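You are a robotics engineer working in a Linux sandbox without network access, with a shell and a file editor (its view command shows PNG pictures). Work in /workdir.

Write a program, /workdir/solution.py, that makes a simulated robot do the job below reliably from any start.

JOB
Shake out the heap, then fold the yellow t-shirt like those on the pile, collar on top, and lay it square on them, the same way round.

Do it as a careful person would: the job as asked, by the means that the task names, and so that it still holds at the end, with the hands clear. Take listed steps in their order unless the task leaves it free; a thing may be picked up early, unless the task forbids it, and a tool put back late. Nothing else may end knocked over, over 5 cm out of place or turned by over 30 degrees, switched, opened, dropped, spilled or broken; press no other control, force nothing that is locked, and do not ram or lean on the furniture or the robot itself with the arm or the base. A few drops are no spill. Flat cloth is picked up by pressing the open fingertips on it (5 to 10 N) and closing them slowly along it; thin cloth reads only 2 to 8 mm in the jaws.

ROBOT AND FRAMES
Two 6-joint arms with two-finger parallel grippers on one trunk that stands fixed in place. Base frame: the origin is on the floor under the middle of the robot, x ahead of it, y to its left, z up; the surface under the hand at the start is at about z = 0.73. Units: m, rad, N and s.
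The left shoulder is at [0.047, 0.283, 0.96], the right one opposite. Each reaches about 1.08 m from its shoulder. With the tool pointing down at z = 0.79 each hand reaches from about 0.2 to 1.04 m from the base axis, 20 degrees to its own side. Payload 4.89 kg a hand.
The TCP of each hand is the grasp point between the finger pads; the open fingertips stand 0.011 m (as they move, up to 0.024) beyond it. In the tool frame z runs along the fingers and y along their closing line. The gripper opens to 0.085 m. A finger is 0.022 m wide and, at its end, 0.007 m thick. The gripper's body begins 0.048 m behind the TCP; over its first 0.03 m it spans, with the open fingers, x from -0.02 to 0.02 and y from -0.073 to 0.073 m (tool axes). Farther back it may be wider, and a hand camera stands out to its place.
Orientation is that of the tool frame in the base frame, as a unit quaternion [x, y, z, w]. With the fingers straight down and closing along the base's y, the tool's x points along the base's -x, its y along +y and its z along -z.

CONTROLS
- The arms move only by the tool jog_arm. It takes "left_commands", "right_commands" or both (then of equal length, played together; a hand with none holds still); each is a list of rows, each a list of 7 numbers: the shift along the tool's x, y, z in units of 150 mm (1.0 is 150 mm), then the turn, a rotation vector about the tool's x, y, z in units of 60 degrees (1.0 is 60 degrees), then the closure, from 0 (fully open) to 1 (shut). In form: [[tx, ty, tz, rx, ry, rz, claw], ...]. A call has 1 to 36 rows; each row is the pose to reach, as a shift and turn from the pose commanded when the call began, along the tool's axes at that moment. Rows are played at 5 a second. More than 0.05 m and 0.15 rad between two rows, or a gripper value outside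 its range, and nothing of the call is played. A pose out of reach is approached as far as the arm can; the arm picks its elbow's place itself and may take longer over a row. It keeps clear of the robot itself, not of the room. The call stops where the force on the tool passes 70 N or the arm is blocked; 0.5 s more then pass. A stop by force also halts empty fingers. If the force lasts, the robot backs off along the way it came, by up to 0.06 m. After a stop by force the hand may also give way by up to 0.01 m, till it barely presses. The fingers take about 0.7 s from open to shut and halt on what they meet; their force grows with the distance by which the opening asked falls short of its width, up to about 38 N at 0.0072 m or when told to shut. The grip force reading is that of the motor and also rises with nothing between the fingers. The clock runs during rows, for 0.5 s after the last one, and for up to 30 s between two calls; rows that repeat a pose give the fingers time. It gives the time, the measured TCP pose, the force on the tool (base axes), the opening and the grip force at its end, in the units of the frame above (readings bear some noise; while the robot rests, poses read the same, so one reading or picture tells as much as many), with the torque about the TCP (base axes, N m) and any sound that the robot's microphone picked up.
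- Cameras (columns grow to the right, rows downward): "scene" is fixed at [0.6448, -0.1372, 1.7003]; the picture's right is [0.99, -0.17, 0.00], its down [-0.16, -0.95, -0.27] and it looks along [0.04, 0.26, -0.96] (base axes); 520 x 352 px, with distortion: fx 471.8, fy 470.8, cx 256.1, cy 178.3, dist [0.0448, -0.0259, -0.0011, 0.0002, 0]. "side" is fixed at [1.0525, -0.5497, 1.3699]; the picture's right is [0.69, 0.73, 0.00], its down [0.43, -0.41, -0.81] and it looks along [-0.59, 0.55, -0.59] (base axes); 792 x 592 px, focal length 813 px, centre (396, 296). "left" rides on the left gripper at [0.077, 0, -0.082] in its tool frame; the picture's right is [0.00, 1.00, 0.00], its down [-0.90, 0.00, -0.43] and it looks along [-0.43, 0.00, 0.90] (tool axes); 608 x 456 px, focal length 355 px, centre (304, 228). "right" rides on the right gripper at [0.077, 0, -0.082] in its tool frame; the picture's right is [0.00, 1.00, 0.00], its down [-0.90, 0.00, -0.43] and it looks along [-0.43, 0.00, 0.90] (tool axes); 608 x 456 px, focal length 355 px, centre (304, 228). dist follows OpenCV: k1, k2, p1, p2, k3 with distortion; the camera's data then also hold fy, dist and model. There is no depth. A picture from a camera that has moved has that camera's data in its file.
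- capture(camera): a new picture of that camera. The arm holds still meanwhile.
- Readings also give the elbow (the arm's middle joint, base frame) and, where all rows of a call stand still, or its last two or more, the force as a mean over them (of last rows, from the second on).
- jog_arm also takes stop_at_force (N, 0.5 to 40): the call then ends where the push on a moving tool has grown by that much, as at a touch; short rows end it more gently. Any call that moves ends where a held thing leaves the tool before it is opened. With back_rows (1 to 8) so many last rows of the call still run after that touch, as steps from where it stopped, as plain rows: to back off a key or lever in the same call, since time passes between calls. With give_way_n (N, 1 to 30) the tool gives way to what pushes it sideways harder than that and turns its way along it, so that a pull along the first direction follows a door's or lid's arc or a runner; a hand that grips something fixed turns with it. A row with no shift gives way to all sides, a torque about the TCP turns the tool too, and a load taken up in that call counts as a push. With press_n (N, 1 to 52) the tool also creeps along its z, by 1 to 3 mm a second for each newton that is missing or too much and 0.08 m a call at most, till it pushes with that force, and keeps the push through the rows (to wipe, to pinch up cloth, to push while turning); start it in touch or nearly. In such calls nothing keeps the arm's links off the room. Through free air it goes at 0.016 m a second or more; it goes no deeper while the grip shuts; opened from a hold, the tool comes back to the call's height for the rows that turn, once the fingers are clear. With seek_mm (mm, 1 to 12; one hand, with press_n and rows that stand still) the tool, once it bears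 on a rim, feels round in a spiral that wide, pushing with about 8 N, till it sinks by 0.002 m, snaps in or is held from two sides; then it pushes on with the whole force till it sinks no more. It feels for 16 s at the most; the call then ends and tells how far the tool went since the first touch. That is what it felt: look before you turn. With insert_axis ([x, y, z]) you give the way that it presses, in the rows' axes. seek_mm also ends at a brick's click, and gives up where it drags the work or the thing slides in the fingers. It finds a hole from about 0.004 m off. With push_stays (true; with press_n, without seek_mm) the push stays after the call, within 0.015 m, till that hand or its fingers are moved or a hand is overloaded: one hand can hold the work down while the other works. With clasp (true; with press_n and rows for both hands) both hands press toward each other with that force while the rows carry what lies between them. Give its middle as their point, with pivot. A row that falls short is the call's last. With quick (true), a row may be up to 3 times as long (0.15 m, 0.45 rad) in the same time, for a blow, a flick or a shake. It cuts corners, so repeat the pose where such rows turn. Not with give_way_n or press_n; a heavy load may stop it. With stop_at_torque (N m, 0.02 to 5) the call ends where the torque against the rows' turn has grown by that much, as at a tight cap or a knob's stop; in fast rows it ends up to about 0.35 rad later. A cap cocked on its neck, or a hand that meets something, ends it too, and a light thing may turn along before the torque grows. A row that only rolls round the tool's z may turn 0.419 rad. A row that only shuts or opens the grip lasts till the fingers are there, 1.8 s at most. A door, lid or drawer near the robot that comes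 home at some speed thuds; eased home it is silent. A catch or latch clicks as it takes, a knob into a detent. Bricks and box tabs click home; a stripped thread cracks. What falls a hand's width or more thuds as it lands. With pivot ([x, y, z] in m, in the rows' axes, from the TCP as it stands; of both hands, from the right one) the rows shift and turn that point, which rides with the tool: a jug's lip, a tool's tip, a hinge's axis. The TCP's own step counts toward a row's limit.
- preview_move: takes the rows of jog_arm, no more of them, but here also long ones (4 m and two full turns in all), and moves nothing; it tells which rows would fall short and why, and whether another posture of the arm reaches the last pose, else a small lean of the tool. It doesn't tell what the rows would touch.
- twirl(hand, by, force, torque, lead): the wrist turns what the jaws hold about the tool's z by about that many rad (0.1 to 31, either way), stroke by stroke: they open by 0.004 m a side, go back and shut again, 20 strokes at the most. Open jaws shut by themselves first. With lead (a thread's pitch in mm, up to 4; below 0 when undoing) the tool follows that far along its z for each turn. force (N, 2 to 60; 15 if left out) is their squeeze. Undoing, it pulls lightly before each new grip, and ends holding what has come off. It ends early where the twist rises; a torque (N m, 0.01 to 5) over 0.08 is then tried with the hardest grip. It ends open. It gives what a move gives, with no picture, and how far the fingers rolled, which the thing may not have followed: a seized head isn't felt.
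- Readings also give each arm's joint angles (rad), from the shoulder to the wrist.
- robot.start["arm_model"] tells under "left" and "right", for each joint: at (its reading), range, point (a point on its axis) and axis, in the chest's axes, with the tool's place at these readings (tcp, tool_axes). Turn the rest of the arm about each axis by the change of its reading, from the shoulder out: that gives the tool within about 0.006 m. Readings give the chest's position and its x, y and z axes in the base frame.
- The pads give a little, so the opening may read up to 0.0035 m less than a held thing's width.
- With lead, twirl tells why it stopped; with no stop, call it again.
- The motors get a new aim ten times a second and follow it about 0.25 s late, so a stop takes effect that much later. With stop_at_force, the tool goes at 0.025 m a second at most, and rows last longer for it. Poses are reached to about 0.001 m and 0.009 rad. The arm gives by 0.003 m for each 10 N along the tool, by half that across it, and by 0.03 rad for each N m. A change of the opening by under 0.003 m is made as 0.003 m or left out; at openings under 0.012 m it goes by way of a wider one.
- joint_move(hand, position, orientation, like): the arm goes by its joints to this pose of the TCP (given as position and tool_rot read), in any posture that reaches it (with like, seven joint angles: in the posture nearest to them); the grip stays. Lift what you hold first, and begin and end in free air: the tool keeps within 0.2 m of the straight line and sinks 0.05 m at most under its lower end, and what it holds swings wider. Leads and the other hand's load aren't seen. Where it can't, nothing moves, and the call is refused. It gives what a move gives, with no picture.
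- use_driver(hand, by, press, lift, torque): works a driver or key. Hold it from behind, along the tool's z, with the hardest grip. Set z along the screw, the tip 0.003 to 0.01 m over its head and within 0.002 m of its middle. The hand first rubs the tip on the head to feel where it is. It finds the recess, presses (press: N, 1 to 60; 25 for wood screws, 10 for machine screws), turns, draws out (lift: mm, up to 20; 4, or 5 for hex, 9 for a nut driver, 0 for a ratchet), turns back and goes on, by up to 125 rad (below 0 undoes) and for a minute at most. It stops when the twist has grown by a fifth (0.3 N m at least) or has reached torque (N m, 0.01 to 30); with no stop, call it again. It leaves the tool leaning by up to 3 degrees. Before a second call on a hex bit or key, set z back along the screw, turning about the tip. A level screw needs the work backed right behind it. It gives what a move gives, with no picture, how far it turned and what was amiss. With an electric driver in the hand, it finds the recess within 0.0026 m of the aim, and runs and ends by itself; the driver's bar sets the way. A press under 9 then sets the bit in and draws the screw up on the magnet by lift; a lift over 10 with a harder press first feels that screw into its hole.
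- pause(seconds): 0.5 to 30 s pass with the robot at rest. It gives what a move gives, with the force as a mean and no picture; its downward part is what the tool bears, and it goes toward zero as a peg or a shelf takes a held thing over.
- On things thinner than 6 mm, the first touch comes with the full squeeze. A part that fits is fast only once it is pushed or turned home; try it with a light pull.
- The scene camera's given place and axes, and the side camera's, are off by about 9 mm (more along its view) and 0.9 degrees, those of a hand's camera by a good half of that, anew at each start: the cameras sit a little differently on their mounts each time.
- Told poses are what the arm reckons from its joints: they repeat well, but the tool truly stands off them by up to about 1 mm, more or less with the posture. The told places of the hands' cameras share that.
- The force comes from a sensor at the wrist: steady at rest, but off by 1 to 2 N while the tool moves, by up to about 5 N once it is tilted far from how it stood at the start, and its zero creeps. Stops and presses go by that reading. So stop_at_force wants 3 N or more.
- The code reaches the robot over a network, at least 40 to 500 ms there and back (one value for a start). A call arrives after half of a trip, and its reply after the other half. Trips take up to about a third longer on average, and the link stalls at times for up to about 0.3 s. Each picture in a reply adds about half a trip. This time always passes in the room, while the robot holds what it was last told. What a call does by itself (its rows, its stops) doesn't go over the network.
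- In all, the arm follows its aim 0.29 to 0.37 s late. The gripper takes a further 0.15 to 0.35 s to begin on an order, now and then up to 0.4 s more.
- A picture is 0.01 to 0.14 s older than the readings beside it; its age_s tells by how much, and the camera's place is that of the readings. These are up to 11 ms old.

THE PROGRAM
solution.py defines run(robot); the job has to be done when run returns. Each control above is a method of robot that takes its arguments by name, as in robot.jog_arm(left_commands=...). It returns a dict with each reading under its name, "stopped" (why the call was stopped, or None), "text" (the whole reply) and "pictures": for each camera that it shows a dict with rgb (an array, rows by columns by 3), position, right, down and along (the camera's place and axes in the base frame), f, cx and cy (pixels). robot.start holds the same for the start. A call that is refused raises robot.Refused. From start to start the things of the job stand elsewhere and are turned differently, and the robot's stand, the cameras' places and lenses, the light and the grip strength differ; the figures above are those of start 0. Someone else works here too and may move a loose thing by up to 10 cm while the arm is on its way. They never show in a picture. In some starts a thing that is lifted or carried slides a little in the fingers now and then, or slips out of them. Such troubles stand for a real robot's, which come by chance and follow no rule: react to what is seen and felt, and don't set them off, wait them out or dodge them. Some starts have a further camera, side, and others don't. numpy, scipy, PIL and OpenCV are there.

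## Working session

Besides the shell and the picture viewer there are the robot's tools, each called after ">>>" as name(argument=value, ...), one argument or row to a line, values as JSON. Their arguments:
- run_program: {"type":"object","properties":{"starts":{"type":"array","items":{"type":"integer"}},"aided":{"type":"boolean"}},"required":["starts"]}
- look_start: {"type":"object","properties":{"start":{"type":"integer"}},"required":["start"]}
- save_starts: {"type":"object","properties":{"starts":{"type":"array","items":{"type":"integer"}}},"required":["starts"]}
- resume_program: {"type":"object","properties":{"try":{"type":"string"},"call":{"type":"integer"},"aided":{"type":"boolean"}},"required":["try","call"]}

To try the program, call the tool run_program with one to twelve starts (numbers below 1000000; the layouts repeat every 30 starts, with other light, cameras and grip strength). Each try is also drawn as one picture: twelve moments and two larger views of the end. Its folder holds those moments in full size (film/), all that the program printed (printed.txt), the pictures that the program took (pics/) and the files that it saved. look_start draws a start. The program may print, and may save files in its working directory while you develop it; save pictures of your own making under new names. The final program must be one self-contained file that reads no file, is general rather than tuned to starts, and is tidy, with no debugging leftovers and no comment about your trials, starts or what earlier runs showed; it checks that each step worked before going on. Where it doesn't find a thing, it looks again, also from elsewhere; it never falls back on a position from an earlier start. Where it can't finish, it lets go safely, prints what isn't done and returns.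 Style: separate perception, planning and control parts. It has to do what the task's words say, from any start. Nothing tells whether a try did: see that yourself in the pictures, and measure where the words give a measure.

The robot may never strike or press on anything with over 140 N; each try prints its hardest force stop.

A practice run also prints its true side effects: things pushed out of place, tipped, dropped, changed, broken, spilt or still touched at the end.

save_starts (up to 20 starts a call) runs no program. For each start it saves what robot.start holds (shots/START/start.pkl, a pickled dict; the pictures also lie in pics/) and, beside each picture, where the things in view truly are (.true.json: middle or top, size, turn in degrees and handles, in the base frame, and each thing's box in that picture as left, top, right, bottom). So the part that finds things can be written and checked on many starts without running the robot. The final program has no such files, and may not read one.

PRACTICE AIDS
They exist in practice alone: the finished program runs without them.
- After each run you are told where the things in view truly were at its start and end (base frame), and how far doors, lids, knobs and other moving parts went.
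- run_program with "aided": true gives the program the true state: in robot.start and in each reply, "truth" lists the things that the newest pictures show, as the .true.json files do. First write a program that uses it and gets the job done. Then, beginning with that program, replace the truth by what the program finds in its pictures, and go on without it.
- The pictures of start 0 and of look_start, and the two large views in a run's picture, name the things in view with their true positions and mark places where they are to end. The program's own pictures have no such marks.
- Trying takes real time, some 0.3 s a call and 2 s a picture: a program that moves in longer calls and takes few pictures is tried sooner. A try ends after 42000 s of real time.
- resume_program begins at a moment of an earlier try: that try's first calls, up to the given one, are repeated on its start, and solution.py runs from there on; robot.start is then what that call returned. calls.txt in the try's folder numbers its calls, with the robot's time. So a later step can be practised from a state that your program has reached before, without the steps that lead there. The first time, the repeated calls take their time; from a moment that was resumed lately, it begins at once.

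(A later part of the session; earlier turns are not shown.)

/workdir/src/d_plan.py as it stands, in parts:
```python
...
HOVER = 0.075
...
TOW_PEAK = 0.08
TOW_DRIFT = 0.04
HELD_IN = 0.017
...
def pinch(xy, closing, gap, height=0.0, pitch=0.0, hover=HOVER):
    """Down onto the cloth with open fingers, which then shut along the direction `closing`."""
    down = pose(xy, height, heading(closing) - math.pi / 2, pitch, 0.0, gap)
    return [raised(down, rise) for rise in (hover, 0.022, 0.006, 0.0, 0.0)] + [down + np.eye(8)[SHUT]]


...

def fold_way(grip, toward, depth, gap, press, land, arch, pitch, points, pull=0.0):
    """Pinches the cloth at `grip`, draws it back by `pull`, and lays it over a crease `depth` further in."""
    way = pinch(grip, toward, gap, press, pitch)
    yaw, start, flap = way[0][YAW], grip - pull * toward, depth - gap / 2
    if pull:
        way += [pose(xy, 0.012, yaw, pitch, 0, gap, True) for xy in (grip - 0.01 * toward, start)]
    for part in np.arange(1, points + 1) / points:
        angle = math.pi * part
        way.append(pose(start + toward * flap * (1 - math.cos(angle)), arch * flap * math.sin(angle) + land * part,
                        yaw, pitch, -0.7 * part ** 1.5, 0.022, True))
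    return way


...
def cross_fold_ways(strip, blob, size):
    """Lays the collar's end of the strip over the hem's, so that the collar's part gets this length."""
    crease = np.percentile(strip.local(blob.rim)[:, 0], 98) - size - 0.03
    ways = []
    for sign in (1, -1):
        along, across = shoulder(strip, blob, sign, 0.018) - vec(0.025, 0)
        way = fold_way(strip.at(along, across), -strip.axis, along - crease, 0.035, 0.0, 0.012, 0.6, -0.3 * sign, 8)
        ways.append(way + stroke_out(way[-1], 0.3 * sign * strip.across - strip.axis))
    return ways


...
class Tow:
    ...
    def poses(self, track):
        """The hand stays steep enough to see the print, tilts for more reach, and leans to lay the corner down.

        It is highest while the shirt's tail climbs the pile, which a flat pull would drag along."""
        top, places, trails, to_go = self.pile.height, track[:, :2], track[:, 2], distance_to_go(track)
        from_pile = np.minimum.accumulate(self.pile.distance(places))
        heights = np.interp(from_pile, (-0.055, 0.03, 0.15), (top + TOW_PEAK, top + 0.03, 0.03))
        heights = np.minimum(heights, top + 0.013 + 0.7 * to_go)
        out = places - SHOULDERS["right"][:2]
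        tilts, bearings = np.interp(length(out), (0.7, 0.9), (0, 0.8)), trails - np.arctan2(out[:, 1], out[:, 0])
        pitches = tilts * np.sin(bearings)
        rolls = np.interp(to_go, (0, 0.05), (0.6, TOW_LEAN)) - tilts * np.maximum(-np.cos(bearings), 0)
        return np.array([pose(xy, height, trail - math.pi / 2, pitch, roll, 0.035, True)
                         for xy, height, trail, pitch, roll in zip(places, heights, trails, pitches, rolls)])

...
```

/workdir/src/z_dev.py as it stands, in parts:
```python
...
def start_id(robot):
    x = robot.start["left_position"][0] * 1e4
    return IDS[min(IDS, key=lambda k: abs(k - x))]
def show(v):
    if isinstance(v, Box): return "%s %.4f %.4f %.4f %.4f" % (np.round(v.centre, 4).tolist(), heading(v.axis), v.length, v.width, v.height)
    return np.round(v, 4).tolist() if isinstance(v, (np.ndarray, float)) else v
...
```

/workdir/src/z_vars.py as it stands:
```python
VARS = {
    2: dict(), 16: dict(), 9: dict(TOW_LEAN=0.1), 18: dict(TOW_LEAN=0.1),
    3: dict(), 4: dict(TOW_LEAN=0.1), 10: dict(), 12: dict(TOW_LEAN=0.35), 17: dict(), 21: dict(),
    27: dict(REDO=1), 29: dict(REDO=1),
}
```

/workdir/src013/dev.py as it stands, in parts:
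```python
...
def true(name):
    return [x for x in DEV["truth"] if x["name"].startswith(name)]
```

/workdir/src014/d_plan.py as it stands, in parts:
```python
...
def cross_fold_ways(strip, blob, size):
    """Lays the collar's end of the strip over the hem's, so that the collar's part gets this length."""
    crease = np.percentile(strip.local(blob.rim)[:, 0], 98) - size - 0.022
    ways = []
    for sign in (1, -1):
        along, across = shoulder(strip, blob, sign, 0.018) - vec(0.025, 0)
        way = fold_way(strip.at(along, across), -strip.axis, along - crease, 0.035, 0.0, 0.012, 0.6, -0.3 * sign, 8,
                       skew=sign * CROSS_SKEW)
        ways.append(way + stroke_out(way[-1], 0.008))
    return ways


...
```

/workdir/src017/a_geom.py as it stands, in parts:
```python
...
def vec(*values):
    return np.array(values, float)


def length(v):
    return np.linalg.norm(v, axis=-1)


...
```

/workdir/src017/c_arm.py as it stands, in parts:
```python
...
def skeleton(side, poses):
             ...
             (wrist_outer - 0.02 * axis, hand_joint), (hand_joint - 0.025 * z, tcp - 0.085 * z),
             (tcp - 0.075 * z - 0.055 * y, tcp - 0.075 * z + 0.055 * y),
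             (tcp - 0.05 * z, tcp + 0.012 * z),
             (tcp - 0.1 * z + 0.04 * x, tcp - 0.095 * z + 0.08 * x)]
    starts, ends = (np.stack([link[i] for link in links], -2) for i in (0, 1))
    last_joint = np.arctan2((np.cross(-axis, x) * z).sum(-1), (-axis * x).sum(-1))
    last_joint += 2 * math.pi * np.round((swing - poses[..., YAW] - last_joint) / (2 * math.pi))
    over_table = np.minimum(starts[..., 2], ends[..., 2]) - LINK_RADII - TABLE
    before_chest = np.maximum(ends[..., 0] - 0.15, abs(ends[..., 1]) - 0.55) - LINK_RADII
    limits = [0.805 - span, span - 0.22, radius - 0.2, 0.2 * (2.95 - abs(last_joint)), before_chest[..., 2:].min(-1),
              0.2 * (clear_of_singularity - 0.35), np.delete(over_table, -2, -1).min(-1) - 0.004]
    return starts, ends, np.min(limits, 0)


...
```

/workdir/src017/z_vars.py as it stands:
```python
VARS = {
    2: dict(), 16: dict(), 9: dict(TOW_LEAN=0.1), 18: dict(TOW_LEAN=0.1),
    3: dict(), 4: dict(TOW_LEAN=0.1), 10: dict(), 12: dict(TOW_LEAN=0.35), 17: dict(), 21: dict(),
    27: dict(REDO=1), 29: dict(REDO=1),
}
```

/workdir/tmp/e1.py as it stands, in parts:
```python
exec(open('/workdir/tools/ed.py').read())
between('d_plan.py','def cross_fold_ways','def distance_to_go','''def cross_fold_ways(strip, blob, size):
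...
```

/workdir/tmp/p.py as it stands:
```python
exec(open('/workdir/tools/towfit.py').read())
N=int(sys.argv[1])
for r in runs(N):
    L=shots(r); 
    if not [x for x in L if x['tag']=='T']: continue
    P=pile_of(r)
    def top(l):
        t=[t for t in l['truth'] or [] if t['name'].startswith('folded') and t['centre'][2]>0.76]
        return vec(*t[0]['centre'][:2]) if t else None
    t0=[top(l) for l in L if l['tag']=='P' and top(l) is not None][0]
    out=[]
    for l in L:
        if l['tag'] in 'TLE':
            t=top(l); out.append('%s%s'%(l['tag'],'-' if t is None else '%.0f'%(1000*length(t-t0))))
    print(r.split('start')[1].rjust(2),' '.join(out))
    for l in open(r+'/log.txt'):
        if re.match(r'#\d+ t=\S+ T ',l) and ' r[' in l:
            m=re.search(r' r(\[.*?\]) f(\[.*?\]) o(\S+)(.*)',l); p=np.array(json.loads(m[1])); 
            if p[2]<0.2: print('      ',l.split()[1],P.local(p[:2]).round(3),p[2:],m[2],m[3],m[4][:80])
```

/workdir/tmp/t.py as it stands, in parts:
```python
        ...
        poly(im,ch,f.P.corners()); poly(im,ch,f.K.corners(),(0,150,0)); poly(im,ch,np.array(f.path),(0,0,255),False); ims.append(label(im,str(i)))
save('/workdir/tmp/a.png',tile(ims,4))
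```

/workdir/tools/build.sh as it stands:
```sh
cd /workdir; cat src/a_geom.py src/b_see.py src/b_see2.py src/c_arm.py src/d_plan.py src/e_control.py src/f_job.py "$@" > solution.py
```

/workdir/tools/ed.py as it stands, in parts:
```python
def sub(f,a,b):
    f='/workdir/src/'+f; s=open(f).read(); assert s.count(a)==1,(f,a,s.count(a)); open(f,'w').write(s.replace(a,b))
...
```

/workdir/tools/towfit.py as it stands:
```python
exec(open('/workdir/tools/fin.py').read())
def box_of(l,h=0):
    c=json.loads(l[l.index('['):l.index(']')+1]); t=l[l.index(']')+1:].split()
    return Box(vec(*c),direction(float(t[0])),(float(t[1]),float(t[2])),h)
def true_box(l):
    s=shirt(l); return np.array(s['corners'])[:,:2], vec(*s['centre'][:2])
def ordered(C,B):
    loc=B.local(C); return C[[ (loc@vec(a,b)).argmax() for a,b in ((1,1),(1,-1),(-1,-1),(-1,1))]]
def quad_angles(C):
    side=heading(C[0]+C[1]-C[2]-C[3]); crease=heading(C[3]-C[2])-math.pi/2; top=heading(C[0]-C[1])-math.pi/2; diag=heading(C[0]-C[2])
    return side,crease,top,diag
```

```bash
cd /workdir; cat > tmp/e2.py <<'EOF'
exec(open('/workdir/tools/ed.py').read())
sub('c_arm.py','ends[..., 0] - 0.15','ends[..., 0] - 0.19')
sub('d_plan.py','''def fold_way(grip, toward, depth, gap, press, land, arch, pitch, points, pull=0.0):''','''def fold_way(grip, toward, depth, gap, press, land, arch, pitch, points, pull=0.0, hover=HOVER):''')
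sub('d_plan.py','way = pinch(grip, toward, gap, press, pitch)','way = pinch(grip, toward, gap, press, pitch, hover)')
sub('d_plan.py','''0.012, 0.6, -0.3 * sign, 8)''','''0.012, 0.6, -0.3 * sign, 8,
                       hover=0.045)''')
EOF
python3 tmp/e2.py; sh tools/build.sh src/z_dev.py src/z_vars.py; python3 tmp/w.py; grep -n "table\|^#.* X " runs/017_start18/log.txt | head
```

```text
[[ 0.451 -0.484  0.045 -0.231  0.6    0.     0.583 -0.519  0.045 -0.231 -0.15   0.     0.004  0.106 -0.003]
 [ 0.451 -0.484  0.022 -0.231  0.6    0.     0.583 -0.519  0.022 -0.231 -0.15   0.     0.003  0.083  0.006]
 [ 0.451 -0.484  0.006 -0.231  0.6    0.     0.583 -0.519  0.006 -0.231 -0.15   0.     0.003  0.067  0.012]
 [ 0.451 -0.484  0.    -0.231  0.6    0.     0.583 -0.519  0.    -0.231 -0.15   0.     0.002  0.061  0.015]
 [ 0.451 -0.484  0.    -0.231  0.6    0.     0.583 -0.519  0.    -0.231 -0.15   0.     0.002  0.061  0.015]
 [ 0.451 -0.484  0.    -0.231  0.6    0.     0.583 -0.519  0.    -0.231 -0.15   0.     0.002  0.061  0.015]
 [ 0.454 -0.47   0.045 -0.231  0.45  -0.031  0.586 -0.505  0.046 -0.231 -0.15  -0.031  0.007  0.109  0.014]
 [ 0.464 -0.43   0.084 -0.231  0.3   -0.088  0.596 -0.464  0.086 -0.231 -0.3   -0.088  0.031  0.129  0.027]
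 [ 0.478 -0.37   0.11  -0.231  0.3   -0.161  0.61  -0.403  0.112 -0.231 -0.3   -0.161  0.091  0.128  0.027]
 [ 0.494 -0.299  0.12  -0.231  0.3   -0.247  0.627 -0.33   0.123 -0.231 -0.3   -0.247  0.13   0.127  0.027]
 [ 0.511 -0.228  0.113 -0.231  0.3   -0.346  0.644 -0.258  0.115 -0.231 -0.3   -0.346  0.128  0.126  0.027]
 [ 0.525 -0.168  0.09  -0.231  0.3   -0.455  0.659 -0.196  0.092 -0.231 -0.3   -0.455  0.122  0.121  0.027]
 [ 0.535 -0.128  0.054 -0.231  0.3   -0.573  0.668 -0.155  0.055 -0.231 -0.3   -0.573  0.092  0.081  0.027]
 [ 0.538 -0.114  0.012 -0.231  0.3   -0.7    0.672 -0.141  0.012 -0.231 -0.3   -0.7    0.039  0.039  0.027]
 [ 0.538 -0.114  0.012 -0.231  0.3   -0.7    0.672 -0.141  0.012 -0.231 -0.3   -0.7    0.039  0.039  0.027]
 [ 0.537 -0.107  0.01  -0.231  0.3   -0.455  0.675 -0.135  0.01  -0.231 -0.3   -0.455  0.058  0.058  0.031]
 [ 0.537 -0.101  0.008 -0.231  0.3   -0.21   0.678 -0.13   0.008 -0.231 -0.3   -0.21   0.07   0.07   0.034]
 [ 0.534 -0.056  0.008 -0.231  0.3   -0.21   0.7   -0.091  0.008 -0.231 -0.3   -0.21   0.07   0.07   0.058]
 [ 0.534 -0.056  0.088 -0.231  0.3   -0.21   0.7   -0.091  0.088 -0.231 -0.3   -0.21   0.129  0.082  0.056]]
[[-0.069  0.371  0.96   0.08  -0.02   1.037]
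 [ 0.06  -0.028  1.037  0.209  0.03   1.037]
 [ 0.209  0.03   1.037  0.325 -0.293  0.846]
 [ 0.344 -0.286  0.846  0.206 -0.338  0.846]
 [ 0.202 -0.327  0.831  0.228 -0.395  0.926]
 [ 0.206 -0.39   0.936  0.367 -0.431  0.862]
 [ 0.362 -0.486  0.858  0.389 -0.379  0.858]
 [ 0.398 -0.438  0.848  0.453 -0.452  0.823]
 [ 0.338 -0.423  0.831  0.327 -0.42   0.793]] [-0.02577278]
0.45 [-0.011] [(-0.6, -0.013), (-0.3, 0.005), (0, -0.0), (0.3, -0.073)]
0.6 [0.004] [(-0.6, -0.017), (-0.3, -0.005), (0, -0.002), (0.3, -0.043)]
0.75 [0.009] [(-0.6, -0.014), (-0.3, -0.009), (0, -0.01), (0.3, -0.015)]
0.9 [-0.013] [(-0.6, -0.003), (-0.3, -0.005), (0, -0.008), (0.3, -0.012)]
15:table 0.3 -0.065 [0.42, -0.335] [0.61, -0.125] 1.309 0.0
56:#44 t=116.9 X 30 rows 17s l[0.452, -0.452, 0.083, -0.248, 1.153, 0.001] f[-1.0, 0.0, 3.0] o0.0365 r[0.56, -0.336, 0.354, 0.002, -0.152, -0.004] f[-0.0, -0.0, -1.0] o0.0853 left hand out of reach, approached as far as the arm can: row 20 (row 20: the arm would meet the robot's body; short by 0.032 m and 0.052 rad)
57:#45 t=118.6 X 8 rows 7s l[0.453, -0.452, 0.083, -0.248, 1.153, 0.001] f[-1.0, 1.0, 3.0] o0.0365 r[0.563, -0.359, 0.319, -0.028, -0.172, 0.002] f[0.0, 1.0, 0.0] o0.0352 left hand out of reach, approached as far as the arm can: row 1 (row 1: the arm would meet the robot's body; short by 0.004 m and 0.0 rad)
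58:#46 t=119.6 X 8 rows 3s l[0.453, -0.452, 0.083, -0.248, 1.153, 0.001] f[-1.0, 0.0, 3.0] o0.0365 r[0.565, -0.379, 0.288, -0.054, -0.182, 0.001] f[1.0, -0.0, -1.0] o0.0352 left hand out of reach, approached as far as the arm can: row 1 (row 1: the arm would meet the robot's body; short by 0.004 m and 0.0 rad)
```

```bash
cd /workdir; for r in runs/01[5-7]_start*; do echo -n "$(basename $r): "; awk '/ PIC /{tag=$4} /^shift/{printf "%s=%s ", tag, $2}' $r/log.txt; echo; done | head -40
```

```text
015_start0: S1=0.0028 S2=0.0035 S2=0.0028 S2=0.004 F1=0.004 F2=0.004 X=0.004 T=0.004 
015_start14: S1=0.004 S2=0.0028 F1=0.0027 F2=0.0045 X=0.0028 T=0.002 
015_start16: S1=0.004 S2=0.004 F1=0.002 F2=0.002 X=0.0028 T=0.004 
015_start18: S1=0.0045 S2=0.004 F1=0.002 F2=0.004 
015_start2: S1=0.0057 S2=0.002 F1=0.0045 F2=0.004 X=0.0045 T=0.002 
015_start20: S1=0.0057 S2=0.004 F1=0.0028 F2=0.004 X=0.0028 T=0.0069 
015_start23: S1=0.0045 S2=0.002 F1=0.0045 F2=0.004 X=0.002 T=0.002 
015_start26: S1=0.004 S2=0.004 F1=0.0028 F2=0.0028 X=0.0028 T=0.006 
015_start5: S1=0.0063 S2=0.004 F1=0.0039 F2=0.0075 X=0.0045 T=0.0072 
015_start6: S1=0.0028 S2=0.004 F1=0.004 F2=0.0045 X=0.0028 T=0.0089 
015_start7: S1=0.008 S2=0.0028 F1=0.0028 F2=0.0045 X=0.004 T=0.004 
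015_start8: S1=0.0049 S2=0.002 F1=0.004 F2=0.0057 X=0.0028 T=0.004 
016_start1: S1=0.0045 S2=0.004 F1=0.002 F2=0.004 X=0.004 T=0.01 
016_start14: S1=0.004 S2=0.0028 F1=0.0028 F2=0.0057 X=0.002 T=0.006 
016_start16: S1=0.0042 S2=0.004 F1=0.0028 F2=0.0036 X=0.004 T=0.0089 
016_start18: S1=0.0045 S2=0.004 F1=0.0036 F2=0.002 X=0.004 T=0.0064 
016_start19: S1=0.004 S2=0.004 F1=0.004 F2=0.0028 X=0.004 T=0.006 
016_start2: S1=0.0063 S2=0.002 F1=0.0028 F2=0.0028 X=0.0045 T=0.008 
016_start20: S1=0.0061 S2=0.004 F1=0.004 F2=0.0028 X=0.004 T=0.0057 
016_start23: S1=0.0057 S2=0.002 F1=0.002 F2=0.004 X=0.002 T=0.006 
016_start26: S1=0.002 S2=0.004 F1=0.002 F2=0.0042 X=0.0028 T=0.01 
016_start5: S1=0.0072 S2=0.004 F1=0.0045 F2=0.0028 X=0.0045 T=0.006 
016_start7: S1=0.0072 S2=0.004 F1=0.0028 F2=0.0045 X=0.0028 T=0.0074 
016_start9: S1=0.0045 S2=0.004 F1=0.002 F2=0.0045 X=0.0028 T=0.0057 
017_start10: S1=0.0045 S2=0.002 F1=0.0028 F2=0.004 X=0.004 T=0.006 
017_start12: S1=0.002 S2=0.002 F1=0.0028 F2=0.002 X=0.004 T=0.006 
017_start16: S1=0.004 S2=0.004 F1=0.002 F2=0.0057 X=0.004 T=0.0059 
017_start17: S1=0.0028 S2=0.004 F1=0.002 F2=0.004 X=0.0028 T=0.0028 
017_start18: S1=0.0045 S2=0.004 F1=0.0028 F2=0.0043 
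017_start2: S1=0.006 S2=0.0028 F1=0.004 F2=0.004 X=0.004 T=0.0061 
017_start21: S1=0.0028 S2=0.004 F1=0.0028 F2=0.006 X=0.004 T=0.0083 
017_start27: S1=0.0028 S2=0.004 F1=0.0035 F2=0.0028 X=0.004 X=0.004 X=0.0057 T=0.004 
017_start29: S1=0.0045 S2=0.004 F1=0.004 F2=0.002 X=0.004 X=0.006 X=0.012 X=0.0072 X=0.0045 T=0.0089 
017_start3: S1=0.0045 S2=0.006 F1=0.0045 F2=0.004 X=0.0045 T=0.008 
017_start4: S1=0.0045 S2=0.002 F1=0.0033 F2=0.004 X=0.004 T=0.0064 
017_start9: S1=0.004 S2=0.004 F1=0.004 F2=0.004 X=0.0028 T=0.0072 
```

```bash
cd /workdir; echo "VARS = {}" > src/z_vars.py; sh tools/build.sh src/z_dev.py src/z_vars.py; (python3 tmp/t.py $(seq 0 14) > tmp/t1.txt 2>&1 &) ; sed 's#/workdir/tmp/a.png#/workdir/tmp/b.png#; s#os.chdir(./workdir/tmp.)#os.makedirs("/workdir/tmp/t2",exist_ok=True); os.chdir("/workdir/tmp/t2")#' tmp/t.py > tmp/t_b.py; timeout 570 python3 tmp/t_b.py $(seq 15 29) > tmp/t2.txt 2>&1; cat tmp/t1.txt tmp/t2.txt | grep -v "^The shirt" | cut -c1-150
```

```text
15 152 4s a80 p0.00 S1:36 S2:10 F1:12 F2:36 X:0 T:44 far 0.64 left 0.29 [1.1,0.8,0.49,-0.06,-0.58,-0.8,-0.8,-0.8,-0.8,-0.8,-0.8,-0.47,0.02]0.00560.003
16 151 3s a70 p0.08 S1:18 S2:15 F1:10 F2:12 X:2 T:62 far 0.54 left 0.22 [0.98,0.75,0.53,0.22,-0.12,-0.42,-0.65,-0.78,-0.8,-0.79,-0.56,-0.22,0.03]0.005
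17 134 4s a75 p0.00 S1:33 S2:20 F1:10 F2:36 X:6 T:61 far 0.49 left 0.26 [0.79,0.43,0.21,-0.1,-0.4,-0.63,-0.76,-0.8,-0.8,-0.76,-0.5,-0.18,0.04]0.00560.
18 148 3s a75 p0.00 S1:44 S2:1 F1:5 F2:10 X:9 T:62 far 0.65 left 0.24 [1.08,0.8,0.7,0.2,-0.42,-0.8,-0.8,-0.8,-0.8,-0.8,-0.8,-0.57,-0.03]0.00570.0046 -
19 133 4s a75 p0.00 S1:33 S2:1 F1:12 F2:36 X:5 T:61 far 0.42 left 0.25 [0.65,-0.24,-0.29,-0.36,-0.42,-0.47,-0.49,-0.47,-0.4,-0.29,-0.17,-0.05,0.02]0.0
20 138 4s a90 p0.00 S1:40 S2:-0 F1:36 F2:36 X:4 T:22 far 0.59 left 0.27 [0.94,0.8,0.79,-0.08,-0.8,-0.8,-0.8,-0.8,-0.8,-0.8,-0.8,-0.8,-0.41]0.00690.016
21 146 4s a75 p0.00 S1:33 S2:18 F1:15 F2:36 X:6 T:62 far 0.66 left 0.26 [1.05,0.77,0.45,0.0,-0.44,-0.74,-0.8,-0.8,-0.8,-0.8,-0.74,-0.31,0.05]0.00550.0
22 146 4s a75 p0.00 S1:33 S2:18 F1:16 F2:36 X:4 T:62 far 0.58 left 0.26 [0.93,0.44,0.24,-0.03,-0.32,-0.56,-0.73,-0.8,-0.8,-0.76,-0.51,-0.18,0.05]0.005
23 137 4s a90 p0.00 S1:45 S2:5 F1:36 F2:36 X:13 T:31 far 0.55 left 0.38 [0.84,0.8,0.63,-0.11,-0.8,-0.8,-0.8,-0.8,-0.8,-0.8,-0.8,-0.8,-0.21]0.00640.014
24 145 4s a70 p0.00 S1:21 S2:25 F1:19 F2:36 X:-0 T:61 far 0.48 left 0.30 [0.65,0.12,0.0,-0.17,-0.34,-0.49,-0.6,-0.63,-0.58,-0.46,-0.29,-0.12,-0.0]0.00
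25 144 4s a90 p0.00 S1:45 S2:14 F1:33 F2:36 X:-0 T:31 far 0.59 left 0.26 [1.05,0.8,0.42,-0.2,-0.72,-0.8,-0.8,-0.8,-0.8,-0.8,-0.8,-0.47,0.03]0.00550.00
26 148 3s a75 p0.00 S1:32 S2:13 F1:11 F2:27 X:8 T:62 far 0.71 left 0.26 [1.16,0.8,0.6,0.16,-0.34,-0.73,-0.8,-0.8,-0.8,-0.8,-0.8,-0.41,0.03]0.00550.002
27 133 4s a75 p0.00 S1:30 S2:6 F1:12 F2:36 X:3 T:61 far 0.45 left 0.28 [0.78,0.05,-0.03,-0.15,-0.28,-0.39,-0.48,-0.52,-0.49,-0.4,-0.26,-0.1,0.0]0.0055
28 150 4s a70 p0.00 S1:19 S2:26 F1:21 F2:36 X:4 T:61 far 0.46 left 0.34 [0.79,0.22,0.08,-0.12,-0.33,-0.52,-0.66,-0.73,-0.7,-0.56,-0.35,-0.12,0.03]0.00
29 143 4s a75 p0.00 S1:30 S2:6 F1:14 F2:36 X:2 T:62 far 0.64 left 0.28 [1.03,0.65,0.4,0.04,-0.32,-0.63,-0.8,-0.8,-0.8,-0.8,-0.63,-0.25,0.05]0.00540.00
```

```bash
cd /workdir; sleep 20; cat tmp/t1.txt | grep -v "^The shirt" | cut -c1-110; python3 tmp/p.py 17 | grep -A9 "^ 2 "; python3 tmp/p.py 16 | grep -v "^   "; python3 tmp/p.py 17 | grep -v "^   "
```

```text
0 146 3s a75 p0.08 S1:45 S2:15 F1:8 F2:30 X:4 T:62 far 0.54 left 0.26 [0.96,0.64,0.43,0.13,-0.19,-0.48,-0.69,-
1 145 4s a75 p0.00 S1:33 S2:20 F1:10 F2:36 X:7 T:62 far 0.60 left 0.26 [1.0,0.8,0.44,-0.04,-0.5,-0.79,-0.8,-0.
2 151 3s a80 p0.08 S1:9 S2:11 F1:9 F2:22 X:4 T:19 far 0.64 left 0.21 [1.2,0.8,0.8,0.48,-0.47,-0.8,-0.8,-0.8,-0
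3 147 4s a90 p0.00 S1:45 S2:14 F1:36 F2:36 X:-0 T:62 far 0.54 left 0.26 [0.92,0.27,0.13,-0.08,-0.31,-0.52,-0.6
4 144 4s a90 p0.00 S1:45 S2:14 F1:31 F2:36 X:-0 T:62 far 0.45 left 0.22 [0.8,0.05,-0.07,-0.23,-0.4,-0.56,-0.67
5 147 3s a80 p0.08 S1:9 S2:11 F1:14 F2:23 X:4 T:62 far 0.51 left 0.21 [0.89,0.8,0.56,0.17,-0.25,-0.6,-0.8,-0.8
6 147 4s a75 p0.00 S1:33 S2:1 F1:10 F2:36 X:5 T:62 far 0.75 left 0.25 [1.27,0.66,0.41,0.05,-0.32,-0.63,-0.8,-0
7 139 4s a90 p0.08 S1:40 S2:4 F1:18 F2:32 X:14 T:11 far 0.55 left 0.31 [0.98,0.8,0.8,0.21,-0.76,-0.8,-0.8,-0.8
8 151 4s a80 p0.00 S1:40 S2:6 F1:17 F2:36 X:1 T:17 far 0.65 left 0.34 [1.09,0.8,0.62,0.02,-0.63,-0.8,-0.8,-0.8
9 144 4s a75 p0.00 S1:33 S2:18 F1:16 F2:36 X:4 T:61 far 0.41 left 0.26 [0.74,0.05,-0.06,-0.21,-0.37,-0.51,-0.6
Not done: laying it square on the pile; a corner lies 0.031 m off the pile's.
10 134 4s a90 p0.00 S1:45 S2:12 F1:28 F2:36 X:-0 T:62 far 0.42 left 0.22 [0.72,-0.04,-0.15,-0.31,-0.47,-0.61,-
11 146 4s a90 p0.00 S1:45 S2:12 F1:25 F2:36 X:-0 T:62 far 0.61 left 0.22 [1.0,0.65,0.35,-0.07,-0.48,-0.77,-0.8
Not done: laying it square on the pile; a corner lies 0.030 m off the pile's.
12 135 4s a75 p0.00 S1:33 S2:18 F1:14 F2:36 X:6 T:61 far 0.48 left 0.26 [0.76,0.34,0.17,-0.07,-0.32,-0.55,-0.7
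13 133 4s a70 p0.00 S1:21 S2:17 F1:36 F2:36 X:7 T:61 far 0.42 left 0.28 [0.58,-0.12,-0.18,-0.26,-0.34,-0.4,-0.
14 143 4s a70 p0.00 S1:19 S2:24 F1:36 F2:36 X:7 T:26 far 0.51 left 0.32 [0.64,0.1,-0.03,-0.21,-0.4,-0.56,-0.66
 2 T- T0 T0 T0 T26 L26 E26 E26
       t=146.2 [-0.221  0.463] [ 0.078  0.613  0.148 -0.003] [0.0, 0.0, -0.0] 0.0521 
       t=149.1 [-0.222  0.465] [0.01  0.616 0.158 0.   ] [-3.0, 4.0, 16.0] 0.0040 
       t=157.0 [0.228 0.132] [ 0.041 -0.194  0.749  0.189] [2.0, -1.0, 0.0] 0.0037 
       t=158.9 [0.15  0.038] [ 0.07  -0.601  0.753  0.253] [2.0, -0.0, -0.0] 0.0037 
       t=162.0 [0.052 0.01 ] [ 0.122 -1.209  0.152  0.251] [1.0, -0.0, -0.0] 0.0037 
       t=163.4 [ 0.005 -0.012] [ 0.121 -1.298  0.146  0.247] [1.0, -0.0, -1.0] 0.0037 
       t=165.3 [-0.037 -0.054] [ 9.700e-02 -1.204e+00 -1.000e-03  2.500e-01] [1.0, 0.0, -0.0] 0.0037 
       t=168.7 [-0.109 -0.103] [ 0.152 -1.196 -0.     0.599] [1.0, -1.0, -0.0] 0.0357 
 3 T- T0 T0 T0 T0 L0 E0 E0
 1 T- T0 T0 T0 T0 L1 E1 E1
 2 T- T0 T0 T1 T28 L37 E37 E37
 5 T- T0 T0 T0 T1 L1 L6 E6 E-
 7 T- T0 T0 T1 T3 L3 E3 E3
 9 T- T0 T0 T0 T0 L0 E0 E0
14 T- T0 T0 T1 T1 L1 E1 E1
16 T- T0 T0 T0 T1 L1 L2 E2 E2
18 T- T0 T0 T1 T1 L1 L4 E4 E4
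19 T- T0 T0 T1 T1 L1 L11 L17 E17 E17
20 T0 T0 T0 T1 T1 L1 E1 E1
23 T0 T0 T0 T0 T0 L1 E1 E1
26 T- T0 T0 T0 T0 L0 E0 E-
 2 T- T0 T0 T0 T26 L26 E26 E26
 3 T- T0 T0 T0 T0 L0 E0 E0
 4 T- T0 T0 T1 T1 L1 E1 E1
 9 T- T0 T0 T0 T0 L0 E0 E0
10 T- T0 T0 T0 T0 L0 E0 E0
12 T- T0 T0 T0 T0 L1 E1 E1
16 T- T0 T0 T0 T1 L- E1 E-
17 T- T0 T0 T0 T0 L0 E0 E0
21 T- T0 T0 T0 T0 L- E0 E0
27 T- T0 T0 T0 T2 L- E2 E-
29 T- T0 T0 T0 T0 L3 L- E8 E8
```

>>> save_starts(
  starts=[32,62,92,122],
)

```text
shots/32: start.pkl, pics/000_scene.true.json, pics/000_right.true.json, pics/000_left.true.json, pics/000_side.true.json
shots/62: start.pkl, pics/000_scene.true.json, pics/000_right.true.json, pics/000_left.true.json, pics/000_side.true.json
shots/92: start.pkl, pics/000_scene.true.json, pics/000_right.true.json, pics/000_left.true.json, pics/000_side.true.json
shots/122: start.pkl, pics/000_scene.true.json, pics/000_right.true.json, pics/000_left.true.json, pics/000_side.true.json
```

```bash
cd /workdir; python3 - <<'EOF'
import pickle
for s in (2,32,62,92,122):
    d=pickle.load(open(f'shots/{s}/start.pkl','rb'))
    print(s, d['left_position'], {k:(round(v['f'],2),[round(x,4) for x in v['position']]) for k,v in d['pictures'].items() if k in('scene','right')})
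EOF
```

```text
2 [0.5521, 0.0954, 1.034] {'scene': (471.8, [np.float64(0.8273), np.float64(-0.054), np.float64(1.647)]), 'right': (354.7, [np.float64(0.517), np.float64(-0.3419), np.float64(1.1668)])}
32 [0.5437, 0.1351, 1.0361] {'scene': (451.1, [np.float64(0.7796), np.float64(-0.2092), np.float64(1.6767)]), 'right': (354.7, [np.float64(0.5188), np.float64(-0.3681), np.float64(1.1389)])}
62 [0.5566, 0.0644, 1.0228] {'scene': (471.8, [np.float64(0.9009), np.float64(-0.2314), np.float64(1.6184)]), 'right': (354.7, [np.float64(0.4199), np.float64(-0.3539), np.float64(1.0817)])}
92 [0.5556, 0.0675, 1.079] {'scene': (471.8, [np.float64(0.8754), np.float64(-0.1133), np.float64(1.6642)]), 'right': (354.7, [np.float64(0.5021), np.float64(-0.3974), np.float64(1.1405)])}
122 [0.5734, 0.1614, 1.0752] {'scene': (471.8, [np.float64(0.9775), np.float64(-0.2481), np.float64(2.0558)]), 'right': (354.7, [np.float64(0.5039), np.float64(-0.4558), np.float64(1.1172)])}
```

```bash
cd /workdir; python3 - <<'EOF'
import pickle,json
for s in (2,32,62,92,122):
    d=pickle.load(open(f'shots/{s}/start.pkl','rb'))
    t=json.load(open(f'shots/{s}/pics/000_scene.true.json'))
    t=t if isinstance(t,list) else t.get('things',t)
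    print(s, d['chest position'],d['chest axes'][0])
    for x in t: print('    ',{k:v for k,v in x.items() if k in('name','centre','middle','top','size','turn_deg','yaw_deg')})
EOF
```

```text
2 [-0.0002, -0.0001, 0.9601] [1.0, 0.0004, 0.0]
     {'name': 'yellow t-shirt', 'centre': [0.856, -0.179, 0.762]}
     {'name': 'red tape gun', 'centre': [0.806, 0.274, 0.759], 'size': [0.307, 0.125, 0.058]}
32 [-0.0, 0.0001, 0.96] [1.0, 0.0004, 0.0]
     {'name': 'yellow t-shirt', 'centre': [0.856, -0.179, 0.762]}
     {'name': 'red tape gun', 'centre': [0.806, 0.274, 0.759], 'size': [0.307, 0.125, 0.058]}
62 [0.0001, -0.0002, 0.96] [1.0, 0.0004, 0.0]
     {'name': 'yellow t-shirt', 'centre': [0.856, -0.179, 0.762]}
     {'name': 'red tape gun', 'centre': [0.806, 0.274, 0.759], 'size': [0.307, 0.125, 0.058]}
92 [0.0001, 0.0002, 0.96] [1.0, 0.0, 0.0]
     {'name': 'yellow t-shirt', 'centre': [0.856, -0.179, 0.762]}
122 [0.0001, -0.0002, 0.9599] [1.0, 0.0004, 0.0]
     {'name': 'yellow t-shirt', 'centre': [0.856, -0.179, 0.762]}
     {'name': 'folded yellow t-shirt', 'centre': [0.739, -0.722, 0.769], 'size': [0.189, 0.229, 0.021]}
     {'name': 'folded yellow t-shirt', 'centre': [0.746, -0.718, 0.748], 'size': [0.189, 0.229, 0.021]}
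     {'name': 'red tape gun', 'centre': [0.806, 0.274, 0.759], 'size': [0.307, 0.125, 0.058]}
     {'name': 'pile board', 'centre': [0.745, -0.72, 0.734], 'size': [0.22, 0.26, 0.008]}
```

```bash
cd /workdir; cat > tmp/e3.py <<'EOF'
exec(open('/workdir/tools/ed.py').read())
sub('d_plan.py','TOW_DRIFT = 0.04','TOW_SLOPE = 0.7\nTOW_DRIFT = 0.055')
sub('d_plan.py','top + 0.013 + 0.7 * to_go','top + 0.013 + TOW_SLOPE * to_go')
sub('z_dev.py','''    x = robot.start["left_position"][0] * 1e4
''','''    x = robot.start["left_position"][0] * 1e4
    for n, xy in {32: (0.5437, 0.1351), 62: (0.5566, 0.0644), 92: (0.5556, 0.0675), 122: (0.5734, 0.1614)}.items():
        if length(vec(*robot.start["left_position"][:2]) - xy) < 0.0006: return n
''')
EOF
python3 tmp/e3.py
cat > src/z_vars.py <<'EOF'
VB, VC = dict(TOW_PEAK=0.11, TOW_SLOPE=1.2), dict(TOW_PEAK=0.14, TOW_SLOPE=1.5)
VARS = {2: VB, 32: VB, 62: VC, 92: VC, 122: dict(), 18: dict(), 7: VB, 20: VC, 23: VB, 5: VC, 16: VB, 8: dict()}
EOF
sh tools/build.sh src/z_dev.py src/z_vars.py; python3 tmp/t.py 2 7 20 5 | cut -c1-250
```

```text
The shirt lies folded on the pile.
2 151 3s a80 p0.08 S1:9 S2:11 F1:9 F2:22 X:4 T:19 far 0.64 left 0.21 [1.2,0.8,0.8,0.4,-0.41,-0.8,-0.8,-0.8,-0.8,-0.8,-0.8,-0.8,-0.34]0.00630.0123 -3deg [ 0.015 -0.007]
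The shirt lies folded on the pile.
7 140 4s a90 p0.08 S1:40 S2:4 F1:18 F2:32 X:14 T:11 far 0.56 left 0.31 [0.98,0.8,0.8,0.22,-0.76,-0.8,-0.8,-0.8,-0.8,-0.8,-0.8,-0.8,-0.53]0.01790.0851 -3deg [ 0.017 -0.006]
The shirt lies folded on the pile.
20 146 4s a90 p0.00 S1:40 S2:-0 F1:36 F2:36 X:4 T:22 far 0.60 left 0.27 [0.95,0.8,0.8,-0.07,-0.8,-0.8,-0.8,-0.8,-0.8,-0.8,-0.8,-0.8,-0.42]0.00690.016 -3deg [ 0.014 -0.007]
The shirt lies folded on the pile.
5 148 3s a80 p0.08 S1:9 S2:11 F1:14 F2:23 X:4 T:62 far 0.51 left 0.21 [0.89,0.8,0.55,0.16,-0.25,-0.58,-0.77,-0.8,-0.8,-0.8,-0.65,-0.28,0.02]0.00570.0069 -3deg [ 0.011 -0.012]
```

```bash
cd /workdir; ls runs | tail -3; cat src/z_vars.py; grep -n "TOW_" solution.py | head -20; tail -5 solution.py
```

```text
017_start4
017_start9
018_start18
VB, VC = dict(TOW_PEAK=0.11, TOW_SLOPE=1.2), dict(TOW_PEAK=0.14, TOW_SLOPE=1.5)
VARS = {2: VB, 32: VB, 62: VC, 92: VC, 122: dict(), 18: dict(), 7: VB, 20: VC, 23: VB, 5: VC, 16: VB, 8: dict()}
679:TOW_LEAN = 0.25
680:TOW_PEAK = 0.08
681:TOW_SLOPE = 0.7
682:TOW_DRIFT = 0.055
846:        self.drift = TOW_DRIFT if length(packet.centre - pile.centre) > 0.04 else 0.0
870:        heights = np.interp(from_pile, (-0.055, 0.03, 0.15), (top + TOW_PEAK, top + 0.03, 0.03))
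871:        heights = np.minimum(heights, top + 0.013 + TOW_SLOPE * to_go)
875:        rolls = np.interp(to_go, (0, 0.05), (0.6, TOW_LEAN)) - tilts * np.maximum(-np.cos(bearings), 0)
1337:VB, VC = dict(TOW_PEAK=0.11, TOW_SLOPE=1.2), dict(TOW_PEAK=0.14, TOW_SLOPE=1.5)
    log("variant", var)
    globals().update(var)
hook(None, "run", choose)
VB, VC = dict(TOW_PEAK=0.11, TOW_SLOPE=1.2), dict(TOW_PEAK=0.14, TOW_SLOPE=1.5)
VARS = {2: VB, 32: VB, 62: VC, 92: VC, 122: dict(), 18: dict(), 7: VB, 20: VC, 23: VB, 5: VC, 16: VB, 8: dict()}
```

>>> run_program(
  starts=[2,32,62,92,122,18,7,20,23,5,16,8],
  aided=true,
)

```text
start 2: the program ran to its end; ended at 200 s after 77 calls; force stops 0; side effects: none; picture: runs/020_start2/film.png
truly, at the start (base frame, m): yellow t-shirt middle [0.856, -0.179, 0.762], its own corners (two of the hem, then the upper outer ends) [[0.778, -0.191, 0.731], [0.849, -0.176, 0.731], [0.915, -0.273, 0.731], [0.794, -0.108, 0.731]], the middle of its top edge [0.942, -0.193, 0.735], 20% lying open; red tape gun middle [0.806, 0.274, 0.759], turned 10.0 degrees
truly, at the end (base frame, m): yellow t-shirt middle [0.723, -0.732, 0.795], its own corners (two of the hem, then the upper outer ends) [[0.791, -0.719, 0.792], [0.764, -0.788, 0.792], [0.697, -0.791, 0.791], [0.754, -0.671, 0.79]], the middle of its top edge [0.832, -0.774, 0.781], 27% lying open; folded yellow t-shirt middle [0.738, -0.721, 0.769], turned -111.0 degrees; folded yellow t-shirt middle [0.746, -0.718, 0.748], turned -113.0 degrees; pile board middle [0.745, -0.72, 0.734], turned -112.0 degrees; red tape gun middle [0.806, 0.274, 0.759], turned 10.0 degrees
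The shirt lies folded on the pile.

start 32: the program ran to its end; ended at 183 s after 72 calls; force stops 0; side effects: none; picture: runs/020_start32/film.png
truly, at the start (base frame, m): yellow t-shirt middle [0.856, -0.179, 0.762], its own corners (two of the hem, then the upper outer ends) [[0.778, -0.191, 0.731], [0.849, -0.176, 0.731], [0.915, -0.273, 0.731], [0.794, -0.108, 0.731]], the middle of its top edge [0.942, -0.193, 0.735], 20% lying open; red tape gun middle [0.806, 0.274, 0.759], turned 10.0 degrees
truly, at the end (base frame, m): yellow t-shirt middle [0.738, -0.713, 0.795], its own corners (two of the hem, then the upper outer ends) [[0.828, -0.703, 0.788], [0.778, -0.764, 0.792], [0.713, -0.756, 0.794], [0.768, -0.688, 0.798]], the middle of its top edge [0.848, -0.756, 0.779], 28% lying open; folded yellow t-shirt middle [0.739, -0.722, 0.769], turned -111.0 degrees; folded yellow t-shirt middle [0.746, -0.718, 0.748], turned -113.0 degrees; pile board middle [0.745, -0.72, 0.734], turned -112.0 degrees; red tape gun middle [0.806, 0.274, 0.759], turned 10.0 degrees
The shirt lies folded on the pile.

start 62: the program ran to its end; ended at 149 s after 49 calls; force stops 0; side effects: none; picture: runs/020_start62/film.png
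truly, at the start (base frame, m): yellow t-shirt middle [0.856, -0.179, 0.762], its own corners (two of the hem, then the upper outer ends) [[0.778, -0.191, 0.731], [0.849, -0.176, 0.731], [0.915, -0.273, 0.731], [0.794, -0.108, 0.731]], the middle of its top edge [0.942, -0.193, 0.735], 20% lying open; red tape gun middle [0.806, 0.274, 0.759], turned 10.0 degrees
truly, at the end (base frame, m): yellow t-shirt middle [0.631, -0.105, 0.744], its own corners (two of the hem, then the upper outer ends) [[0.595, -0.059, 0.751], [0.683, -0.056, 0.749], [0.687, -0.086, 0.75], [0.591, -0.053, 0.758]], the middle of its top edge [0.645, 0.007, 0.732], 31% lying open; red tape gun middle [0.806, 0.274, 0.759], turned 10.0 degrees
Not done: folding the shirt, laying it square on the pile; the shirt does not come to lie neatly folded.

start 92: the program ran to its end; ended at 191 s after 72 calls; force stops 0; side effects: none; picture: runs/020_start92/film.png
truly, at the start (base frame, m): yellow t-shirt middle [0.856, -0.179, 0.762], its own corners (two of the hem, then the upper outer ends) [[0.778, -0.192, 0.731], [0.849, -0.176, 0.731], [0.915, -0.273, 0.731], [0.794, -0.108, 0.731]], the middle of its top edge [0.941, -0.194, 0.735], 20% lying open
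truly, at the end (base frame, m): yellow t-shirt middle [0.742, -0.721, 0.796], its own corners (two of the hem, then the upper outer ends) [[0.808, -0.702, 0.8], [0.786, -0.769, 0.794], [0.752, -0.732, 0.784], [0.786, -0.712, 0.798]], the middle of its top edge [0.841, -0.778, 0.777], 28% lying open; folded yellow t-shirt middle [0.738, -0.722, 0.769], turned -111.0 degrees; folded yellow t-shirt middle [0.746, -0.719, 0.748], turned -113.0 degrees; pile board middle [0.745, -0.72, 0.734], turned -112.0 degrees; red tape gun middle [0.806, 0.274, 0.759], turned 10.0 degrees
The shirt lies folded on the pile.

start 122: the program ran to its end; ended at 179 s after 72 calls; force stops 0; side effects: none; picture: runs/020_start122/film.png
truly, at the start (base frame, m): yellow t-shirt middle [0.856, -0.179, 0.762], its own corners (two of the hem, then the upper outer ends) [[0.778, -0.191, 0.731], [0.849, -0.176, 0.731], [0.915, -0.273, 0.731], [0.794, -0.108, 0.731]], the middle of its top edge [0.942, -0.193, 0.735], 20% lying open; folded yellow t-shirt middle [0.739, -0.722, 0.769], turned -111.0 degrees; folded yellow t-shirt middle [0.746, -0.718, 0.748], turned -113.0 degrees; red tape gun middle [0.806, 0.274, 0.759], turned 10.0 degrees; pile board middle [0.745, -0.72, 0.734], turned -112.0 degrees
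truly, at the end (base frame, m): yellow t-shirt middle [0.736, -0.717, 0.793], its own corners (two of the hem, then the upper outer ends) [[0.819, -0.712, 0.793], [0.787, -0.762, 0.793], [0.731, -0.77, 0.795], [0.747, -0.684, 0.792]], the middle of its top edge [0.843, -0.755, 0.781], 28% lying open; folded yellow t-shirt middle [0.739, -0.722, 0.769], turned -111.0 degrees; folded yellow t-shirt middle [0.746, -0.718, 0.748], turned -113.0 degrees; pile board middle [0.745, -0.72, 0.734], turned -112.0 degrees; red tape gun middle [0.806, 0.274, 0.759], turned 10.0 degrees
The shirt lies folded on the pile.

start 18: the program ran to its end; ended at 173 s after 72 calls; force stops 0; side effects: none; picture: runs/020_start18/film.png
truly, at the start (base frame, m): yellow t-shirt middle [0.702, -0.226, 0.762], its own corners (two of the hem, then the upper outer ends) [[0.623, -0.227, 0.731], [0.696, -0.221, 0.731], [0.748, -0.326, 0.731], [0.651, -0.146, 0.731]], the middle of its top edge [0.785, -0.251, 0.735], 21% lying open; red tape gun middle [0.656, 0.224, 0.759], turned 10.0 degrees; folded yellow t-shirt middle [0.594, -0.812, 0.769], turned -104.0 degrees; folded yellow t-shirt middle [0.6, -0.807, 0.748], turned -106.0 degrees
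truly, at the end (base frame, m): yellow t-shirt middle [0.587, -0.813, 0.793], its own corners (two of the hem, then the upper outer ends) [[0.663, -0.784, 0.793], [0.653, -0.845, 0.796], [0.582, -0.876, 0.789], [0.592, -0.84, 0.804]], the middle of its top edge [0.695, -0.844, 0.781], 27% lying open; folded yellow t-shirt middle [0.593, -0.812, 0.769], turned -104.0 degrees; folded yellow t-shirt middle [0.6, -0.807, 0.748], turned -106.0 degrees; pile board middle [0.6, -0.809, 0.734], turned -105.0 degrees; red tape gun middle [0.656, 0.224, 0.759], turned 10.0 degrees
The shirt lies folded on the pile.

start 7: the program ran to its end; ended at 184 s after 71 calls; force stops 0; side effects: none; picture: runs/020_start7/film.png
truly, at the start (base frame, m): yellow t-shirt middle [0.754, 0.187, 0.762], its own corners (two of the hem, then the upper outer ends) [[0.676, 0.172, 0.731], [0.746, 0.19, 0.731], [0.816, 0.096, 0.731], [0.689, 0.256, 0.731]], the middle of its top edge [0.84, 0.176, 0.735], 20% lying open; red tape gun middle [0.706, 0.674, 0.759], turned 10.0 degrees
truly, at the end (base frame, m): yellow t-shirt middle [0.622, -0.363, 0.795], its own corners (two of the hem, then the upper outer ends) [[0.7, -0.363, 0.79], [0.66, -0.411, 0.794], [0.609, -0.405, 0.795], [0.645, -0.352, 0.799]], the middle of its top edge [0.738, -0.373, 0.781], 28% lying open; folded yellow t-shirt middle [0.633, -0.364, 0.769], turned -104.0 degrees; folded yellow t-shirt middle [0.64, -0.359, 0.748], turned -107.0 degrees; pile board middle [0.639, -0.361, 0.734], turned -105.0 degrees
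The shirt lies folded on the pile.

start 20: the program ran to its end; ended at 220 s after 76 calls; force stops 0; side effects: none; picture: runs/020_start20/film.png
truly, at the start (base frame, m): yellow t-shirt middle [0.786, 0.111, 0.762], its own corners (two of the hem, then the upper outer ends) [[0.707, 0.103, 0.731], [0.779, 0.115, 0.731], [0.839, 0.015, 0.731], [0.728, 0.186, 0.731]], the middle of its top edge [0.87, 0.093, 0.735], 21% lying open; red tape gun middle [0.706, 0.524, 0.759], turned 10.0 degrees
truly, at the end (base frame, m): yellow t-shirt middle [0.642, -0.41, 0.791], its own corners (two of the hem, then the upper outer ends) [[0.691, -0.357, 0.755], [0.69, -0.432, 0.797], [0.671, -0.425, 0.798], [0.656, -0.436, 0.814]], the middle of its top edge [0.751, -0.407, 0.784], 22% lying open; folded yellow t-shirt middle [0.664, -0.475, 0.769], turned -101.0 degrees; folded yellow t-shirt middle [0.669, -0.465, 0.748], turned -104.0 degrees; pile board middle [0.668, -0.463, 0.734], turned -103.0 degrees; red tape gun middle [0.706, 0.524, 0.759], turned 10.0 degrees
Not done: laying it square on the pile; a corner lies 0.091 m off the pile's.

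start 23: the program ran to its end; ended at 181 s after 71 calls; force stops 0; side effects: none; picture: runs/020_start23/film.png
truly, at the start (base frame, m): yellow t-shirt middle [0.759, 0.259, 0.762], its own corners (two of the hem, then the upper outer ends) [[0.681, 0.267, 0.731], [0.753, 0.264, 0.731], [0.793, 0.153, 0.731], [0.718, 0.343, 0.731]], the middle of its top edge [0.838, 0.223, 0.735], 21% lying open; red tape gun middle [0.706, 0.674, 0.759], turned 10.0 degrees; folded yellow t-shirt middle [0.653, -0.401, 0.769], turned -92.0 degrees; folded yellow t-shirt middle [0.659, -0.395, 0.748], turned -94.0 degrees; pile board middle [0.658, -0.397, 0.734], turned -93.0 degrees
truly, at the end (base frame, m): yellow t-shirt middle [0.65, -0.409, 0.795], its own corners (two of the hem, then the upper outer ends) [[0.72, -0.39, 0.79], [0.701, -0.44, 0.794], [0.636, -0.479, 0.796], [0.685, -0.427, 0.801]], the middle of its top edge [0.768, -0.43, 0.779], 27% lying open; folded yellow t-shirt middle [0.652, -0.401, 0.769], turned -92.0 degrees; folded yellow t-shirt middle [0.658, -0.395, 0.748], turned -94.0 degrees; pile board middle [0.658, -0.397, 0.734], turned -93.0 degrees
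The shirt lies folded on the pile.

start 5: the program ran to its end; ended at 190 s after 71 calls; force stops 0; side effects: none; picture: runs/020_start5/film.png
truly, at the start (base frame, m): yellow t-shirt middle [0.833, -0.199, 0.762], its own corners (two of the hem, then the upper outer ends) [[0.755, -0.213, 0.731], [0.826, -0.196, 0.731], [0.893, -0.292, 0.731], [0.77, -0.129, 0.731]], the middle of its top edge [0.919, -0.212, 0.735], 21% lying open; red tape gun middle [0.806, 0.274, 0.759], turned 10.0 degrees
truly, at the end (base frame, m): yellow t-shirt middle [0.738, -0.729, 0.796], its own corners (two of the hem, then the upper outer ends) [[0.765, -0.676, 0.79], [0.788, -0.741, 0.798], [0.737, -0.751, 0.788], [0.745, -0.689, 0.795]], the middle of its top edge [0.847, -0.705, 0.787], 26% lying open; folded yellow t-shirt middle [0.744, -0.731, 0.769], turned -72.0 degrees; folded yellow t-shirt middle [0.747, -0.723, 0.748], turned -74.0 degrees; pile board middle [0.747, -0.724, 0.734], turned -73.0 degrees; red tape gun middle [0.806, 0.274, 0.759], turned 10.0 degrees
The shirt lies folded on the pile.

start 16: the program ran to its end; ended at 180 s after 71 calls; force stops 0; side effects: none; picture: runs/020_start16/film.png
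truly, at the start (base frame, m): yellow t-shirt middle [0.736, -0.216, 0.762], its own corners (two of the hem, then the upper outer ends) [[0.659, -0.199, 0.731], [0.731, -0.21, 0.731], [0.757, -0.324, 0.731], [0.704, -0.127, 0.731]], the middle of its top edge [0.811, -0.26, 0.735], 21% lying open; red tape gun middle [0.756, 0.224, 0.759], turned 10.0 degrees
truly, at the end (base frame, m): yellow t-shirt middle [0.694, -0.884, 0.795], its own corners (two of the hem, then the upper outer ends) [[0.743, -0.821, 0.792], [0.761, -0.893, 0.798], [0.715, -0.953, 0.797], [0.713, -0.822, 0.793]], the middle of its top edge [0.804, -0.874, 0.781], 29% lying open; folded yellow t-shirt middle [0.696, -0.885, 0.769], turned -76.0 degrees; folded yellow t-shirt middle [0.7, -0.877, 0.748], turned -78.0 degrees; pile board middle [0.7, -0.879, 0.734], turned -77.0 degrees; red tape gun middle [0.756, 0.224, 0.759], turned 10.0 degrees
The shirt lies folded on the pile.

start 8: the program ran to its end; ended at 185 s after 72 calls; force stops 0; side effects: none; picture: runs/020_start8/film.png
truly, at the start (base frame, m): yellow t-shirt middle [0.763, 0.068, 0.762], its own corners (two of the hem, then the upper outer ends) [[0.685, 0.077, 0.731], [0.757, 0.073, 0.731], [0.796, -0.038, 0.731], [0.722, 0.153, 0.731]], the middle of its top edge [0.842, 0.032, 0.735], 20% lying open; red tape gun middle [0.706, 0.524, 0.759], turned 10.0 degrees
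truly, at the end (base frame, m): yellow t-shirt middle [0.602, -0.584, 0.794], its own corners (two of the hem, then the upper outer ends) [[0.66, -0.564, 0.796], [0.657, -0.618, 0.793], [0.595, -0.611, 0.788], [0.624, -0.636, 0.802]], the middle of its top edge [0.712, -0.62, 0.781], 27% lying open; folded yellow t-shirt middle [0.609, -0.591, 0.769], turned -111.0 degrees; folded yellow t-shirt middle [0.616, -0.587, 0.748], turned -114.0 degrees; pile board middle [0.616, -0.589, 0.734], turned -113.0 degrees; red tape gun middle [0.706, 0.524, 0.759], turned 10.0 degrees
The shirt lies folded on the pile.
```

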